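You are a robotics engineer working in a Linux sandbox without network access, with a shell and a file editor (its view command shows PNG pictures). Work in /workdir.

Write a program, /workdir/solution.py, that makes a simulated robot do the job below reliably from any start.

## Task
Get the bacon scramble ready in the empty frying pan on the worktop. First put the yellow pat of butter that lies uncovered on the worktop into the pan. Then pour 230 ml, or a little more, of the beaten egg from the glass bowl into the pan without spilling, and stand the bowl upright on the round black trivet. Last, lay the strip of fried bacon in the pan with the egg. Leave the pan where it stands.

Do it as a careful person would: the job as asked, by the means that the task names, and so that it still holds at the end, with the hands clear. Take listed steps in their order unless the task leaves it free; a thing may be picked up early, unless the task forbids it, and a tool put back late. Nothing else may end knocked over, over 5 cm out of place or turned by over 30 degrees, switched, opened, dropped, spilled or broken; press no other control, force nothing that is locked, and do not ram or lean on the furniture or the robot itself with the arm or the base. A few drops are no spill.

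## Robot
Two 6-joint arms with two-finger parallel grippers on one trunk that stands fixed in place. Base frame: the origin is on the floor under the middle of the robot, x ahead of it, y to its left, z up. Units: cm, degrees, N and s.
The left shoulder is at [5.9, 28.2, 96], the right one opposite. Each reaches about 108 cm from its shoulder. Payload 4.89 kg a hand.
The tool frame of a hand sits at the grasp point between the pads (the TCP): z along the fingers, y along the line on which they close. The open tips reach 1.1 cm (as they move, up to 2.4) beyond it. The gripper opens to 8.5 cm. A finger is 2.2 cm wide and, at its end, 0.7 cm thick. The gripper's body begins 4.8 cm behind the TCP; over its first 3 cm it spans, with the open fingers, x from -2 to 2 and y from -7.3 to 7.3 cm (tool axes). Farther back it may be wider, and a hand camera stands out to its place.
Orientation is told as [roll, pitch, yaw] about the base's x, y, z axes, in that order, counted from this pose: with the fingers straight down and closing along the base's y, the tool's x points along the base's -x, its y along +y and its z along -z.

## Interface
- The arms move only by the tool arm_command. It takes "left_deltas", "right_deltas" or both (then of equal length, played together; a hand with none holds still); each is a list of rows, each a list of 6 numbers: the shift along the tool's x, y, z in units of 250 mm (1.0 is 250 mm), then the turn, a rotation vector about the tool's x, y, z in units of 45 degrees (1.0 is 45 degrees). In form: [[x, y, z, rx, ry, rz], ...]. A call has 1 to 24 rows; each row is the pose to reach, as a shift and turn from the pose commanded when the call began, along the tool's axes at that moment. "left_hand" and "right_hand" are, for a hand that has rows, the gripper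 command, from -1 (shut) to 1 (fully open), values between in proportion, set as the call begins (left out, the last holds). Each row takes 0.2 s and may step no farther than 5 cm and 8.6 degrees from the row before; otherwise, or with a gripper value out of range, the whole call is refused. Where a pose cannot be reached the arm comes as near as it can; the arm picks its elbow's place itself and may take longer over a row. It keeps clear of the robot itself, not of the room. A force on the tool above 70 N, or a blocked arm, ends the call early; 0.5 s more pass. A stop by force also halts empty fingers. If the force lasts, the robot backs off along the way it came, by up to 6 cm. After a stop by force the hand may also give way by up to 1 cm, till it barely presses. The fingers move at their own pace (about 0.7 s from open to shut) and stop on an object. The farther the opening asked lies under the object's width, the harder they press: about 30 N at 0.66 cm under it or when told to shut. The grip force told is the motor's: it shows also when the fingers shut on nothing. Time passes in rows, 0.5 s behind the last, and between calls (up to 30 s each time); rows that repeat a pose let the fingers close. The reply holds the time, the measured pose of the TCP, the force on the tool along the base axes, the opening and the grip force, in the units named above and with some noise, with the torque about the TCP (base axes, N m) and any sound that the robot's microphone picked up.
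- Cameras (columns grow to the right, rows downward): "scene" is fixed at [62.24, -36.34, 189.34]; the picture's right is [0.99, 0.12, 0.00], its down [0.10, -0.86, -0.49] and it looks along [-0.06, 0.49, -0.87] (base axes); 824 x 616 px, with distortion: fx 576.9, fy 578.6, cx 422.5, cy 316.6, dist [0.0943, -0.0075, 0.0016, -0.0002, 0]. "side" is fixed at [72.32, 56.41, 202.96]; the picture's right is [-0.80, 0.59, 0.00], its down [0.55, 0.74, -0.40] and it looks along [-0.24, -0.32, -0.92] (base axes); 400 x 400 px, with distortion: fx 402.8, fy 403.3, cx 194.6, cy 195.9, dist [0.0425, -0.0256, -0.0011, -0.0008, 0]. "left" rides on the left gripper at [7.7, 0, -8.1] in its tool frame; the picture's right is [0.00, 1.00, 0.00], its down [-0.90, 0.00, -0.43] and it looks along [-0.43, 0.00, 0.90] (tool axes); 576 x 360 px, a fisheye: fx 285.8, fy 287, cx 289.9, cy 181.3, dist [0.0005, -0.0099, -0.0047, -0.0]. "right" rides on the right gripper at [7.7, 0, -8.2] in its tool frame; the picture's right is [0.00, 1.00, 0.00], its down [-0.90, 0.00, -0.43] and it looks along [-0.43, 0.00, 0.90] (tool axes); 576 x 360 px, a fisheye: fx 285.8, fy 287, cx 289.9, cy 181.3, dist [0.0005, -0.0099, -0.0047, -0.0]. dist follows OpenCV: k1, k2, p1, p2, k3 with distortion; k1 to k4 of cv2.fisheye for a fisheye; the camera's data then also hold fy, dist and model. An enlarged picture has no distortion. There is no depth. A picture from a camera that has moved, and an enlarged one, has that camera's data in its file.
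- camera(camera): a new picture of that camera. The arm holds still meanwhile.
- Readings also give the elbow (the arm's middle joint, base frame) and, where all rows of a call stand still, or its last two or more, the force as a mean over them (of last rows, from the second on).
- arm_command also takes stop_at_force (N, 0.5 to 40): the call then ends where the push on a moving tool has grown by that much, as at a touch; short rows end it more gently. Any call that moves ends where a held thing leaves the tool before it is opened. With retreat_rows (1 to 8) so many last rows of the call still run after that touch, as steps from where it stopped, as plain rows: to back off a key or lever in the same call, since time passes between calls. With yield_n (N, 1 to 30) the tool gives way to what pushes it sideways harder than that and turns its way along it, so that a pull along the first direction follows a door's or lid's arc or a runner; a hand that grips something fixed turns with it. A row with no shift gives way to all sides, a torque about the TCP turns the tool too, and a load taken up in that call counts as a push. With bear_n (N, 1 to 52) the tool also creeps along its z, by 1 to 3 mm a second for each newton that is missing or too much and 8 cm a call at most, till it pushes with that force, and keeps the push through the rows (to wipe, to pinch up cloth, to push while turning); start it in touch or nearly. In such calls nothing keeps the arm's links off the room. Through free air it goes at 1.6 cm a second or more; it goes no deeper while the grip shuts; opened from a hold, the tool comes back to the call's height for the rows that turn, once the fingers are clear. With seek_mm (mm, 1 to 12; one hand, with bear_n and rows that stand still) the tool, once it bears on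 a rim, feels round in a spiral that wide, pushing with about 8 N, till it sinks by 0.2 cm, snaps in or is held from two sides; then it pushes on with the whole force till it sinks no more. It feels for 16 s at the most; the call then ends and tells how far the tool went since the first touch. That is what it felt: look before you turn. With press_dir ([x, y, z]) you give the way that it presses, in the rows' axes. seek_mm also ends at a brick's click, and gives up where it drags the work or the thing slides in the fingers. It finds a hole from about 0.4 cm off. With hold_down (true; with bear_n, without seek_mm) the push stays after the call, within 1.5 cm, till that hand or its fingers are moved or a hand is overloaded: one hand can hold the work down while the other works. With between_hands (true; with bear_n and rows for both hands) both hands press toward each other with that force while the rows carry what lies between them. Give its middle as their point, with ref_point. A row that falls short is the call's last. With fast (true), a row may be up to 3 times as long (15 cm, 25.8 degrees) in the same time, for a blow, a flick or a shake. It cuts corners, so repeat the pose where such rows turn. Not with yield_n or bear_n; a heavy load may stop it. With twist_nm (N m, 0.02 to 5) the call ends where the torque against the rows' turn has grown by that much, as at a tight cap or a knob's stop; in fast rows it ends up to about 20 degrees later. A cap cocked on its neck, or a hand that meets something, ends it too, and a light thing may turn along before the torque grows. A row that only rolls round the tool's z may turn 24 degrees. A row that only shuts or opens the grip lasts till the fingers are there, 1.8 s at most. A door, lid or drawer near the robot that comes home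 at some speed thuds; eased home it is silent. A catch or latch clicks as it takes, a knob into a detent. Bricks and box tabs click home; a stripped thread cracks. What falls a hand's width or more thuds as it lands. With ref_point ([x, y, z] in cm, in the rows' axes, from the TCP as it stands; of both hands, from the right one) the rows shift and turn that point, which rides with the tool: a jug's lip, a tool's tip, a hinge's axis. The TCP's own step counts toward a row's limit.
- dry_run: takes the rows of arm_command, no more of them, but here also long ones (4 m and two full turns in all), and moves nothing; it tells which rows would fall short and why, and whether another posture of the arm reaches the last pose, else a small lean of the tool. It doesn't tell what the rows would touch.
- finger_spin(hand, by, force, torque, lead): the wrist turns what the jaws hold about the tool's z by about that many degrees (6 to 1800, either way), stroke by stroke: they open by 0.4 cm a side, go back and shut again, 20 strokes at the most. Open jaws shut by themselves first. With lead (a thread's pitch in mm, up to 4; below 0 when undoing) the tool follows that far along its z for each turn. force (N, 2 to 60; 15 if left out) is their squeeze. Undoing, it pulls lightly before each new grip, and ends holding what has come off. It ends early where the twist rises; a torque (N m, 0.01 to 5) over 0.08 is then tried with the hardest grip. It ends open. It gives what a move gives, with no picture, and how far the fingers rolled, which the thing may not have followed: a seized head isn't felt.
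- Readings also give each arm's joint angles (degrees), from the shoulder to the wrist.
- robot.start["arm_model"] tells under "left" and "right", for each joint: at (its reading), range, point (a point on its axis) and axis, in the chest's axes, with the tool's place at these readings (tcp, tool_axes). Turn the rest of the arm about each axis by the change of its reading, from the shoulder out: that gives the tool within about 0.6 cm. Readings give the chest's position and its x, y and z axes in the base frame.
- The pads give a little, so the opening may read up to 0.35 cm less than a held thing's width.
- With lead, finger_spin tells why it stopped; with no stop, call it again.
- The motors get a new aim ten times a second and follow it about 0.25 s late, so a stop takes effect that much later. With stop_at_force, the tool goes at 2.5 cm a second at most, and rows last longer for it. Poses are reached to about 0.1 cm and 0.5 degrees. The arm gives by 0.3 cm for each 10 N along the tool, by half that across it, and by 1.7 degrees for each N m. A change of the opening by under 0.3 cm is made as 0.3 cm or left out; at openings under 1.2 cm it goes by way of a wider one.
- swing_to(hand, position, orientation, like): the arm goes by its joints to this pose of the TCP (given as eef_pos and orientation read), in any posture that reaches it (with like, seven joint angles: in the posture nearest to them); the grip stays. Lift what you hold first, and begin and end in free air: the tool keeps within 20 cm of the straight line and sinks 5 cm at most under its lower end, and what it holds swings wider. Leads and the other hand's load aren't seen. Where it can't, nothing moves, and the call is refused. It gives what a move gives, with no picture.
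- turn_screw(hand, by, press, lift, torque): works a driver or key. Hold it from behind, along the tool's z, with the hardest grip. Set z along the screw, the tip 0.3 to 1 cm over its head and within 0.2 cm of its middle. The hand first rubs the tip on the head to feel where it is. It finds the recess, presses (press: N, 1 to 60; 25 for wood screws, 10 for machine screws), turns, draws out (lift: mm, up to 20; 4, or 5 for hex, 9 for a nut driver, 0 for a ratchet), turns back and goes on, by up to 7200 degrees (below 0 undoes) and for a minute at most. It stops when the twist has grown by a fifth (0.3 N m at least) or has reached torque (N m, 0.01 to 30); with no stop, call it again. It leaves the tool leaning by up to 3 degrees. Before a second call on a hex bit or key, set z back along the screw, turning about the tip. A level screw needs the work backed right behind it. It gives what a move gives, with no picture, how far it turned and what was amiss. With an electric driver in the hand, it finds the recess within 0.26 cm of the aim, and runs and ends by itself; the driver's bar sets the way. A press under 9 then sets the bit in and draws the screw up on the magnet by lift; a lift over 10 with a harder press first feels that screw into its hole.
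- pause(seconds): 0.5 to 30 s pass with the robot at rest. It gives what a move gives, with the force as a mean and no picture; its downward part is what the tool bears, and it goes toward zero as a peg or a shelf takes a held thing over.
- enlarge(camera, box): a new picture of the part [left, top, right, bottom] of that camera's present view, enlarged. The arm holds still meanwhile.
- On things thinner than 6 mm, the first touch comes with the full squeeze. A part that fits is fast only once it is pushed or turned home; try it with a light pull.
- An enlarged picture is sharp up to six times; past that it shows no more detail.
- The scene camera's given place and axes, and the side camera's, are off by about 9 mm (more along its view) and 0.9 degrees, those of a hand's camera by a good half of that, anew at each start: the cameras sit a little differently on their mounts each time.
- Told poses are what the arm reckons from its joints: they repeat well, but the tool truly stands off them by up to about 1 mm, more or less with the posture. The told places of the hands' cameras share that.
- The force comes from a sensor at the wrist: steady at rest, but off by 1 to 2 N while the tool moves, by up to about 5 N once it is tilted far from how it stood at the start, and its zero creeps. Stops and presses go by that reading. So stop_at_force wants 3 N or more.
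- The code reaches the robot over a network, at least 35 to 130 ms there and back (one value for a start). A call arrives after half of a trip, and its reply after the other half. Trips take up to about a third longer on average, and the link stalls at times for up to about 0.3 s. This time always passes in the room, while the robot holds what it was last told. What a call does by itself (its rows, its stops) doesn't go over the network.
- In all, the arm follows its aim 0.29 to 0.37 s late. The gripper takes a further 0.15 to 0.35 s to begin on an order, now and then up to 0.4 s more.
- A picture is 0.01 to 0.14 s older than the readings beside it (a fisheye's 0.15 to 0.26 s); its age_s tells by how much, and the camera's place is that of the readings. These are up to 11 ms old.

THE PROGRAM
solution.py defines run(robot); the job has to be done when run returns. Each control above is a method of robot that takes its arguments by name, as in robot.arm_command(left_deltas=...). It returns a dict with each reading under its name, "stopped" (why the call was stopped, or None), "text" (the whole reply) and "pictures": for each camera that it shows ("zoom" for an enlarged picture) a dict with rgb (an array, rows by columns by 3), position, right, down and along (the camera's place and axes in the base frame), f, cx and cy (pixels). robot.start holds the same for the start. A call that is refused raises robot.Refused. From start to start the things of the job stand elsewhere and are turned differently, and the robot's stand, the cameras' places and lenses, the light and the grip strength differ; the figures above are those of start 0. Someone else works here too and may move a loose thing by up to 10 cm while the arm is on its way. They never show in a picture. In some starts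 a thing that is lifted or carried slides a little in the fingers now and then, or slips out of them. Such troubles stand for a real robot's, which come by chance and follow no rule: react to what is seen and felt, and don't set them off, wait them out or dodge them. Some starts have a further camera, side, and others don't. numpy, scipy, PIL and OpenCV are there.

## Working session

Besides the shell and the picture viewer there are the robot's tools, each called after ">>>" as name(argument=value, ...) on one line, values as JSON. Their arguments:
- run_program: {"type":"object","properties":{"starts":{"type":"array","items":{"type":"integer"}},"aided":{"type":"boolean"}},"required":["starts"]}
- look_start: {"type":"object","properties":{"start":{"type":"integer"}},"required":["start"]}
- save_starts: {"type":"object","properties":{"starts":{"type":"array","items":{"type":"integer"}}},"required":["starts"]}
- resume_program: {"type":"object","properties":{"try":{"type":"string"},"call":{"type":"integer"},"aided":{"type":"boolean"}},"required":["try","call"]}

Start 0 reads:
time_s: 0.0
left_eef_pos: [48.33, 28.38, 122.72]
left_orientation: [-0.1, 0.1, 0.0]
left_wrist_force: [0.0, 0.0, 0.0]
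left_torque: [0.0, 0.0, 0.0]
left_grip_width: 8.53
left_finger_force: 0.0
left_joint angles: [0.3, -7.8, 0.0, 84.8, 76.9, 89.9, 0.3]
left_elbow: [0.21, 41.29, 138.11]
right_eef_pos: [37.79, -8.86, 122.61]
right_orientation: [0.0, 0.0, 0.1]
right_wrist_force: [0.0, 0.0, 0.0]
right_torque: [0.0, 0.0, 0.0]
right_grip_width: 8.53
right_finger_force: 0.0
right_joint angles: [29.2, -5.9, 0.0, 83.3, 77.4, 90.0, 29.2]
right_elbow: [1.9, -43.51, 138.28]
chest position: [0.01, -0.0, 96.0]
chest axes: [[1.0, 0.0, 0.0], [0.0, 1.0, 0.0], [0.0, 0.0, 1.0]]
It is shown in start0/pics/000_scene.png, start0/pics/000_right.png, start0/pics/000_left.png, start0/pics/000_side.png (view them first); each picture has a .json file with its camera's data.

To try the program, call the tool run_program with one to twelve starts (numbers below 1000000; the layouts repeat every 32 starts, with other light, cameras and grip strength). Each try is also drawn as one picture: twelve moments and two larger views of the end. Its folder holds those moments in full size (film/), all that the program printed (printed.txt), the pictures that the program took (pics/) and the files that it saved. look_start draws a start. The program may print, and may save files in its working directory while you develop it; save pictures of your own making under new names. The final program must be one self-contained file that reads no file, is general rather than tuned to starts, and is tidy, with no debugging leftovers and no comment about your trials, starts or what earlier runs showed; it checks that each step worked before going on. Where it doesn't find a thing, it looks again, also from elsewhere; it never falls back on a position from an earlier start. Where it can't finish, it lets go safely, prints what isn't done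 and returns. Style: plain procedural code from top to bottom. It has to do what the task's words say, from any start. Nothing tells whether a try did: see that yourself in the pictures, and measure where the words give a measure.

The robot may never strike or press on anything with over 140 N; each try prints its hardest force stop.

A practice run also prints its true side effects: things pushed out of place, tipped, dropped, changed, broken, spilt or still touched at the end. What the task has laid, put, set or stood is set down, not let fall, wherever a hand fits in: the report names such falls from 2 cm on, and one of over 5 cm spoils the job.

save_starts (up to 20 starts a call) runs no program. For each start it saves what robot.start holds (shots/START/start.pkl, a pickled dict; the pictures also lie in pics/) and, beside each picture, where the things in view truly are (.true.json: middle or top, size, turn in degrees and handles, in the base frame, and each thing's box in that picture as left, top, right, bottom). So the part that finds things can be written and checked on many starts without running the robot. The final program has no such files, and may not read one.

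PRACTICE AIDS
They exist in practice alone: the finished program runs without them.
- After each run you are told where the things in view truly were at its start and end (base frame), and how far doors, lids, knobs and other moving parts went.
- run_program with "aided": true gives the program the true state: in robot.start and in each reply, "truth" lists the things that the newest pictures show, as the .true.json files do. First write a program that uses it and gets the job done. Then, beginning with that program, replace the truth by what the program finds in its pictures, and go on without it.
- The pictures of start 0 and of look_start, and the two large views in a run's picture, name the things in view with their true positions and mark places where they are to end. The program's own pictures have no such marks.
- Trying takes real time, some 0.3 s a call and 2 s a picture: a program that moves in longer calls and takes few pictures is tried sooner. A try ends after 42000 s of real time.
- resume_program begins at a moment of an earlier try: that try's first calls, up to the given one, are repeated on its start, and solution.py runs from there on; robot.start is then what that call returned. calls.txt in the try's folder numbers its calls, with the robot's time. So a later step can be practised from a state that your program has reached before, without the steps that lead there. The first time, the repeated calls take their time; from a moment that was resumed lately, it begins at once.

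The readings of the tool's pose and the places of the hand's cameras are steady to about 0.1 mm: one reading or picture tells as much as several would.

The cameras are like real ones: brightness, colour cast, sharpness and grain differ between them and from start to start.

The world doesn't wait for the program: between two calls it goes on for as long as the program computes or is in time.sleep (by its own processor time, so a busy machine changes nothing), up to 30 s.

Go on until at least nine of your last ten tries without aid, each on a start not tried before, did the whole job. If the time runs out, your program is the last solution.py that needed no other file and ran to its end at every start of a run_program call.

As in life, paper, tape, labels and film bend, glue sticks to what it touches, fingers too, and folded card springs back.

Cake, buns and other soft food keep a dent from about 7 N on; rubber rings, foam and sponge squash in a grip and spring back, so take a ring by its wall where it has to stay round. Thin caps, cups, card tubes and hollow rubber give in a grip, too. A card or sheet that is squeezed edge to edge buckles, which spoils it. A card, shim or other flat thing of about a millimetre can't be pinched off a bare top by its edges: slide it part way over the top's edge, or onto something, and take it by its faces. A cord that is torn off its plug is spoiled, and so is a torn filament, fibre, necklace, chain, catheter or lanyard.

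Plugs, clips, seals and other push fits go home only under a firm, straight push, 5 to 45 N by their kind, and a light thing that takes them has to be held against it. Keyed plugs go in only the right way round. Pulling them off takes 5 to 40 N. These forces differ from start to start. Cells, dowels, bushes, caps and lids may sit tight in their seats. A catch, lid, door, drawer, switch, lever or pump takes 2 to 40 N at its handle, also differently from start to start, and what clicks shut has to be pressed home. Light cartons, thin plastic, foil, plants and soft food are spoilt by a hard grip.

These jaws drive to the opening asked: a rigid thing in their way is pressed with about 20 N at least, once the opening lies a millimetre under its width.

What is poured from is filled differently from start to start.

```bash
cd /workdir; ls -laR . | head -60; cat start0/pics/*.json; nproc; free -g; python3 -c "import cv2, numpy, scipy; print(cv2.__version__, numpy.__version__, scipy.__version__)"; pip list 2>/dev/null
```

```text
.:
total 16
drwxr-xr-x  4 agent agent 4096 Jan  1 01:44 .
drwxr-xr-x 22 root  root  4096 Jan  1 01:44 ..
drwxr-xr-x  2 agent agent 4096 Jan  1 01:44 pics
drwxr-xr-x  3 agent agent 4096 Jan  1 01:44 start0

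./pics:
total 8
drwxr-xr-x 2 agent agent 4096 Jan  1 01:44 .
drwxr-xr-x 4 agent agent 4096 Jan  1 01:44 ..

./start0:
total 12
drwxr-xr-x 3 agent agent 4096 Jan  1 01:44 .
drwxr-xr-x 4 agent agent 4096 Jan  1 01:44 ..
drwxr-xr-x 2 agent agent 4096 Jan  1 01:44 pics

./start0/pics:
total 1916
drwxr-xr-x 2 agent agent   4096 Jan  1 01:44 .
drwxr-xr-x 3 agent agent   4096 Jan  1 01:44 ..
-rw-r--r-- 1 agent agent    267 Jan  1  1970 000_left.json
-rw-r--r-- 1 agent agent 346456 Jan  1  1970 000_left.png
-rw-r--r-- 1 agent agent    265 Jan  1  1970 000_right.json
-rw-r--r-- 1 agent agent 371684 Jan  1  1970 000_right.png
-rw-r--r-- 1 agent agent    275 Jan  1  1970 000_scene.json
-rw-r--r-- 1 agent agent 898526 Jan  1  1970 000_scene.png
-rw-r--r-- 1 agent agent    275 Jan  1  1970 000_side.json
-rw-r--r-- 1 agent agent 311509 Jan  1  1970 000_side.png
{"position": [40.64, 28.43, 130.85], "right": [0.0004, 1.0, -0.0008], "down": [0.9031, -0.0, 0.4296], "along": [0.4296, -0.0008, -0.9031], "f": 285.8, "cx": 289.9, "cy": 181.3, "fy": 287.0, "dist": [0.0005, -0.0099, -0.0047, -0.0], "model": "fisheye", "age_s": 0.251}{"position": [30.1, -8.8, 130.76], "right": [-0.0005, 1.0, 0.0004], "down": [0.9023, 0.0003, 0.4313], "along": [0.4313, 0.0005, -0.9023], "f": 285.8, "cx": 289.9, "cy": 181.3, "fy": 287.0, "dist": [0.0005, -0.0099, -0.0047, -0.0], "model": "fisheye", "age_s": 0.21}{"position": [62.24, -36.34, 189.34], "right": [0.9931, 0.1171, 0.0], "down": [0.1019, -0.8641, -0.4929], "along": [-0.0577, 0.4895, -0.8701], "f": 576.9, "cx": 422.5, "cy": 316.6, "fy": 578.6, "dist": [0.0943, -0.0075, 0.0016, -0.0002, 0], "model": "radial", "age_s": 0.099}{"position": [72.32, 56.41, 202.96], "right": [-0.804, 0.5946, 0.0], "down": [0.5451, 0.7371, -0.3994], "along": [-0.2375, -0.3212, -0.9168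], "f": 402.8, "cx": 194.6, "cy": 195.9, "fy": 403.3, "dist": [0.0425, -0.0256, -0.0011, -0.0008, 0], "model": "radial", "age_s": 0.101}2
               total        used        free      shared  buff/cache   available
Mem:               3           0           3           0           0           3
Swap:              0           0           0
4.12.0 2.3.5 1.16.1
```

View /workdir/start0/pics/000_scene.png

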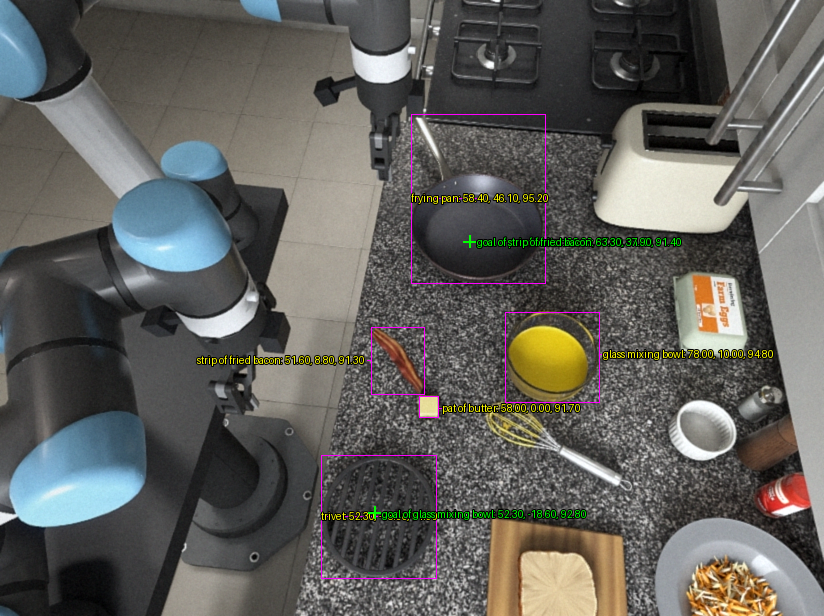

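View /workdir/start0/pics/000_right.png

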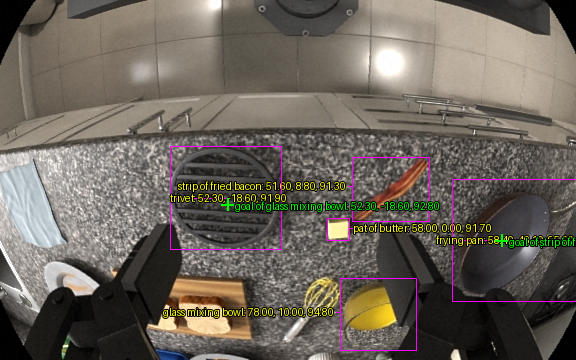

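View /workdir/start0/pics/000_left.png

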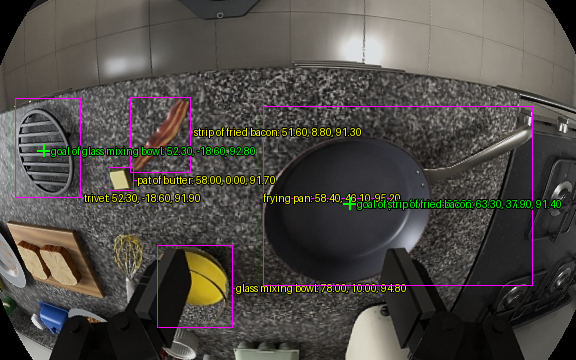

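View /workdir/start0/pics/000_side.png

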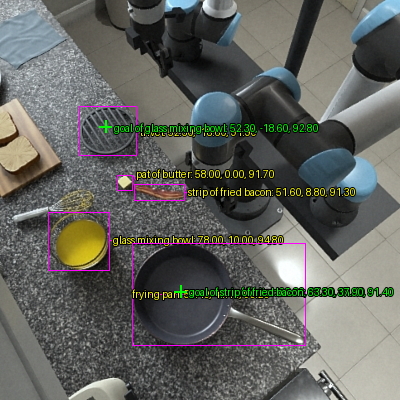

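>>> save_starts(starts=[0,1,2,3,4,5,6,7,8,9,10,11,12,13,14,15,16,17,18,19])

```text
shots/0: start.pkl, pics/000_scene.true.json, pics/000_right.true.json, pics/000_left.true.json, pics/000_side.true.json
shots/1: start.pkl, pics/000_scene.true.json, pics/000_right.true.json, pics/000_left.true.json, pics/000_side.true.json
shots/2: start.pkl, pics/000_scene.true.json, pics/000_right.true.json, pics/000_left.true.json, pics/000_side.true.json
shots/3: start.pkl, pics/000_scene.true.json, pics/000_right.true.json, pics/000_left.true.json, pics/000_side.true.json
shots/4: start.pkl, pics/000_scene.true.json, pics/000_right.true.json, pics/000_left.true.json, pics/000_side.true.json
shots/5: start.pkl, pics/000_scene.true.json, pics/000_right.true.json, pics/000_left.true.json, pics/000_side.true.json
shots/6: start.pkl, pics/000_scene.true.json, pics/000_right.true.json, pics/000_left.true.json, pics/000_side.true.json
shots/7: start.pkl, pics/000_scene.true.json, pics/000_right.true.json, pics/000_left.true.json, pics/000_side.true.json
shots/8: start.pkl, pics/000_scene.true.json, pics/000_right.true.json, pics/000_left.true.json, pics/000_side.true.json
shots/9: start.pkl, pics/000_scene.true.json, pics/000_right.true.json, pics/000_left.true.json, pics/000_side.true.json
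shots/10: start.pkl, pics/000_scene.true.json, pics/000_right.true.json, pics/000_left.true.json, pics/000_side.true.json
shots/11: start.pkl, pics/000_scene.true.json, pics/000_right.true.json, pics/000_left.true.json, pics/000_side.true.json
shots/12: start.pkl, pics/000_scene.true.json, pics/000_right.true.json, pics/000_left.true.json, pics/000_side.true.json
shots/13: start.pkl, pics/000_scene.true.json, pics/000_right.true.json, pics/000_left.true.json, pics/000_side.true.json
shots/14: start.pkl, pics/000_scene.true.json, pics/000_right.true.json, pics/000_left.true.json, pics/000_side.true.json
shots/15: start.pkl, pics/000_scene.true.json, pics/000_right.true.json, pics/000_left.true.json, pics/000_side.true.json
shots/16: start.pkl, pics/000_scene.true.json, pics/000_right.true.json, pics/000_left.true.json, pics/000_side.true.json
shots/17: start.pkl, pics/000_scene.true.json, pics/000_right.true.json, pics/000_left.true.json, pics/000_side.true.json
shots/18: start.pkl, pics/000_scene.true.json, pics/000_right.true.json, pics/000_left.true.json, pics/000_side.true.json
shots/19: start.pkl, pics/000_scene.true.json, pics/000_right.true.json, pics/000_left.true.json, pics/000_side.true.json
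```

>>> save_starts(starts=[20,21,22,23,24,25,26,27,28,29,30,31,32,33,34,35,36,37,38,39])

```text
shots/20: start.pkl, pics/000_scene.true.json, pics/000_right.true.json, pics/000_left.true.json, pics/000_side.true.json
shots/21: start.pkl, pics/000_scene.true.json, pics/000_right.true.json, pics/000_left.true.json, pics/000_side.true.json
shots/22: start.pkl, pics/000_scene.true.json, pics/000_right.true.json, pics/000_left.true.json, pics/000_side.true.json
shots/23: start.pkl, pics/000_scene.true.json, pics/000_right.true.json, pics/000_left.true.json, pics/000_side.true.json
shots/24: start.pkl, pics/000_scene.true.json, pics/000_right.true.json, pics/000_left.true.json, pics/000_side.true.json
shots/25: start.pkl, pics/000_scene.true.json, pics/000_right.true.json, pics/000_left.true.json, pics/000_side.true.json
shots/26: start.pkl, pics/000_scene.true.json, pics/000_right.true.json, pics/000_left.true.json, pics/000_side.true.json
shots/27: start.pkl, pics/000_scene.true.json, pics/000_right.true.json, pics/000_left.true.json, pics/000_side.true.json
shots/28: start.pkl, pics/000_scene.true.json, pics/000_right.true.json, pics/000_left.true.json, pics/000_side.true.json
shots/29: start.pkl, pics/000_scene.true.json, pics/000_right.true.json, pics/000_left.true.json, pics/000_side.true.json
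shots/30: start.pkl, pics/000_scene.true.json, pics/000_right.true.json, pics/000_left.true.json, pics/000_side.true.json
shots/31: start.pkl, pics/000_scene.true.json, pics/000_right.true.json, pics/000_left.true.json, pics/000_side.true.json
shots/32: start.pkl, pics/000_scene.true.json, pics/000_right.true.json, pics/000_left.true.json, pics/000_side.true.json
shots/33: start.pkl, pics/000_scene.true.json, pics/000_right.true.json, pics/000_left.true.json, pics/000_side.true.json
shots/34: start.pkl, pics/000_scene.true.json, pics/000_right.true.json, pics/000_left.true.json, pics/000_side.true.json
shots/35: start.pkl, pics/000_scene.true.json, pics/000_right.true.json, pics/000_left.true.json, pics/000_side.true.json
shots/36: start.pkl, pics/000_scene.true.json, pics/000_right.true.json, pics/000_left.true.json, pics/000_side.true.json
shots/37: start.pkl, pics/000_scene.true.json, pics/000_right.true.json, pics/000_left.true.json, pics/000_side.true.json
shots/38: start.pkl, pics/000_scene.true.json, pics/000_right.true.json, pics/000_left.true.json, pics/000_side.true.json
shots/39: start.pkl, pics/000_scene.true.json, pics/000_right.true.json, pics/000_left.true.json, pics/000_side.true.json
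```

```bash
cd /workdir; ls shots shots/0 shots/0/pics; cat shots/0/pics/000_scene.true.json; python3 -c "
import pickle
s=pickle.load(open('shots/0/start.pkl','rb'))
for k,v in s.items():
    if k=='pictures':
        for c,p in v.items(): print(c,{a:(b if a!='rgb' else b.shape) for a,b in p.items()})
    else: print(k,repr(v))
"
```

```text
shots:
0
1
10
11
12
13
14
15
16
17
18
19
2
20
21
22
23
24
25
26
27
28
29
3
30
31
32
33
34
35
36
37
38
39
4
5
6
7
8
9

shots/0:
pics
start.pkl

shots/0/pics:
000_left.json
000_left.png
000_left.true.json
000_right.json
000_right.png
000_right.true.json
000_scene.json
000_scene.png
000_scene.true.json
000_side.json
000_side.png
000_side.true.json
{"time_s": 0.0, "things": [{"name": "pat of butter", "centre": [58.0, 0.0, 91.7], "corners": [[59.7, -1.4, 91.5], [59.4, 1.8, 91.5], [56.3, 1.4, 91.4], [56.6, -1.8, 91.4]], "top_z": 92.4, "box": [419, 396, 438, 417]}, {"name": "pan", "top": [63.3, 37.9, 91.4], "size": [16.4, 16.4], "yaw": 121.0}, {"name": "glass mixing bowl", "centre": [78.0, 10.0, 94.8], "size": [15.4, 15.4, 7.5], "yaw": -90.0, "tilt": 0, "foot_top_z": [91.0, 98.5], "box": [505, 312, 599, 402]}, {"name": "frying pan", "centre": [58.4, 46.1, 95.2], "size": [45.3, 26.2, 8.3], "yaw": 121.0, "tilt": 0, "foot_top_z": [91.0, 99.3], "handles": [[50.5, 59.4, 97.8]], "box": [411, 114, 545, 283]}, {"name": "trivet", "top": [52.3, -18.6, 92.8], "size": [12.2, 12.2], "yaw": 87.0}, {"name": "strip of fried bacon", "centre": [51.6, 8.8, 91.3], "size": [15.6, 3.4, 0.6], "yaw": -47.0, "tilt": 1, "foot_top_z": [90.8, 91.7], "box": [371, 327, 424, 394]}, {"name": "trivet", "centre": [52.3, -18.6, 91.9], "size": [18.0, 18.0, 1.8], "yaw": 87.0, "tilt": 0, "foot_top_z": [91.0, 92.8], "box": [321, 455, 436, 578]}]}stopped None
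text 'time_s: 0.0\nleft_eef_pos: [48.33, 28.38, 122.72]\nleft_orientation: [-0.1, 0.1, 0.0]\nleft_wrist_force: [0.0, 0.0, 0.0]\nleft_torque: [0.0, 0.0, 0.0]\nleft_grip_width: 8.53\nleft_finger_force: 0.0\nleft_joint angles: [0.3, -7.8, 0.0, 84.8, 76.9, 89.9, 0.3]\nleft_elbow: [0.21, 41.29, 138.11]\nright_eef_pos: [37.79, -8.86, 122.61]\nright_orientation: [0.0, 0.0, 0.1]\nright_wrist_force: [0.0, 0.0, 0.0]\nright_torque: [0.0, 0.0, 0.0]\nright_grip_width: 8.53\nright_finger_force: 0.0\nright_joint angles: [29.2, -5.9, 0.0, 83.3, 77.4, 90.0, 29.2]\nright_elbow: [1.9, -43.51, 138.28]\nchest position: [0.01, -0.0, 96.0]\nchest axes: [[1.0, 0.0, 0.0], [0.0, 1.0, 0.0], [0.0, 0.0, 1.0]]'
time_s 0.0
left_eef_pos [48.33, 28.38, 122.72]
left_orientation [-0.1, 0.1, 0.0]
left_wrist_force [0.0, 0.0, 0.0]
left_torque [0.0, 0.0, 0.0]
left_grip_width 8.53
left_finger_force 0.0
left_joint angles [0.3, -7.8, 0.0, 84.8, 76.9, 89.9, 0.3]
left_elbow [0.21, 41.29, 138.11]
right_eef_pos [37.79, -8.86, 122.61]
right_orientation [0.0, 0.0, 0.1]
right_wrist_force [0.0, 0.0, 0.0]
right_torque [0.0, 0.0, 0.0]
right_grip_width 8.53
right_finger_force 0.0
right_joint angles [29.2, -5.9, 0.0, 83.3, 77.4, 90.0, 29.2]
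right_elbow [1.9, -43.51, 138.28]
chest position [0.01, -0.0, 96.0]
chest axes [[1.0, 0.0, 0.0], [0.0, 1.0, 0.0], [0.0, 0.0, 1.0]]
scene {'position': array([ 62.24, -36.34, 189.34]), 'right': array([0.9931, 0.1171, 0.    ]), 'down': array([ 0.1019, -0.8641, -0.4929]), 'along': array([-0.0577,  0.4895, -0.8701]), 'f': 576.9, 'cx': 422.5, 'cy': 316.6, 'fy': 578.6, 'dist': array([ 0.0943, -0.0075,  0.0016, -0.0002,  0.    ]), 'model': 'radial', 'age_s': 0.099, 'rgb': (616, 824, 3)}
right {'position': array([ 30.1 ,  -8.8 , 130.76]), 'right': array([-5.e-04,  1.e+00,  4.e-04]), 'down': array([9.023e-01, 3.000e-04, 4.313e-01]), 'along': array([ 4.313e-01,  5.000e-04, -9.023e-01]), 'f': 285.8, 'cx': 289.9, 'cy': 181.3, 'fy': 287.0, 'dist': array([ 0.0005, -0.0099, -0.0047, -0.    ]), 'model': 'fisheye', 'age_s': 0.21, 'rgb': (360, 576, 3)}
left {'position': array([ 40.64,  28.43, 130.85]), 'right': array([ 4.e-04,  1.e+00, -8.e-04]), 'down': array([ 0.9031, -0.    ,  0.4296]), 'along': array([ 4.296e-01, -8.000e-04, -9.031e-01]), 'f': 285.8, 'cx': 289.9, 'cy': 181.3, 'fy': 287.0, 'dist': array([ 0.0005, -0.0099, -0.0047, -0.    ]), 'model': 'fisheye', 'age_s': 0.251, 'rgb': (360, 576, 3)}
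side {'position': array([ 72.32,  56.41, 202.96]), 'right': array([-0.804 ,  0.5946,  0.    ]), 'down': array([ 0.5451,  0.7371, -0.3994]), 'along': array([-0.2375, -0.3212, -0.9168]), 'f': 402.8, 'cx': 194.6, 'cy': 195.9, 'fy': 403.3, 'dist': array([ 0.0425, -0.0256, -0.0011, -0.0008,  0.    ]), 'model': 'radial', 'age_s': 0.101, 'rgb': (400, 400, 3)}
arm_model {'left': {'at': [0.26, -7.81, 0.0, 84.8, 76.93, 89.94, 0.27], 'range': [[-170.0, 170.0], [-95.0, 112.0], [0.0, 0.0], [2.0, 164.0], [-66.0, 273.0], [-170.0, 170.0], [-175.0, 175.0]], 'point': [[6.0, 42.0, 0.0], [5.94, 28.2, 0.0], [5.94, 28.2, 0.0], [0.22, 41.33, 42.11], [38.41, 41.15, 50.93], [38.36, 28.45, 50.93], [48.34, 28.4, 40.92]], 'axis': [[0.0, 0.0, -1.0], [0.0045, 1.0, 0.0], [0.0, 0.0, 0.0], [0.0045, 1.0, 0.0], [-0.0045, -1.0, 0.0], [1.0, -0.0045, -0.0011], [0.0011, 0.0011, 1.0]], 'slides': [False, False, False, False, False, False, False], 'tcp': [48.33, 28.38, 26.71], 'tool_axes': [[-1.0, -0.0001, 0.0011], [-0.0001, 1.0, -0.0011], [-0.0011, -0.0011, -1.0]]}, 'right': {'at': [29.25, -5.89, 0.0, 83.3, 77.44, 90.03, 29.18], 'range': [[-170.0, 170.0], [-95.0, 112.0], [0.0, 0.0], [2.0, 164.0], [-66.0, 273.0], [-170.0, 170.0], [-175.0, 175.0]], 'point': [[6.0, -42.0, 0.0], [-0.74, -29.96, 0.0], [-0.74, -29.96, 0.0], [1.85, -43.52, 42.28], [35.23, -24.83, 50.82], [29.03, -13.75, 50.82], [37.76, -8.86, 40.83]], 'axis': [[0.0, 0.0, 1.0], [-0.4886, 0.8725, 0.0], [0.0, 0.0, 0.0], [-0.4886, 0.8725, 0.0], [0.4886, -0.8725, 0.0], [-0.8725, -0.4886, -0.0006], [0.0007, -0.0001, -1.0]], 'slides': [False, False, False, False, False, False, False], 'tcp': [37.77, -8.86, 26.62], 'tool_axes': [[-1.0, -0.0011, -0.0007], [-0.0011, 1.0, -0.0001], [0.0007, -0.0001, -1.0]]}}
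```

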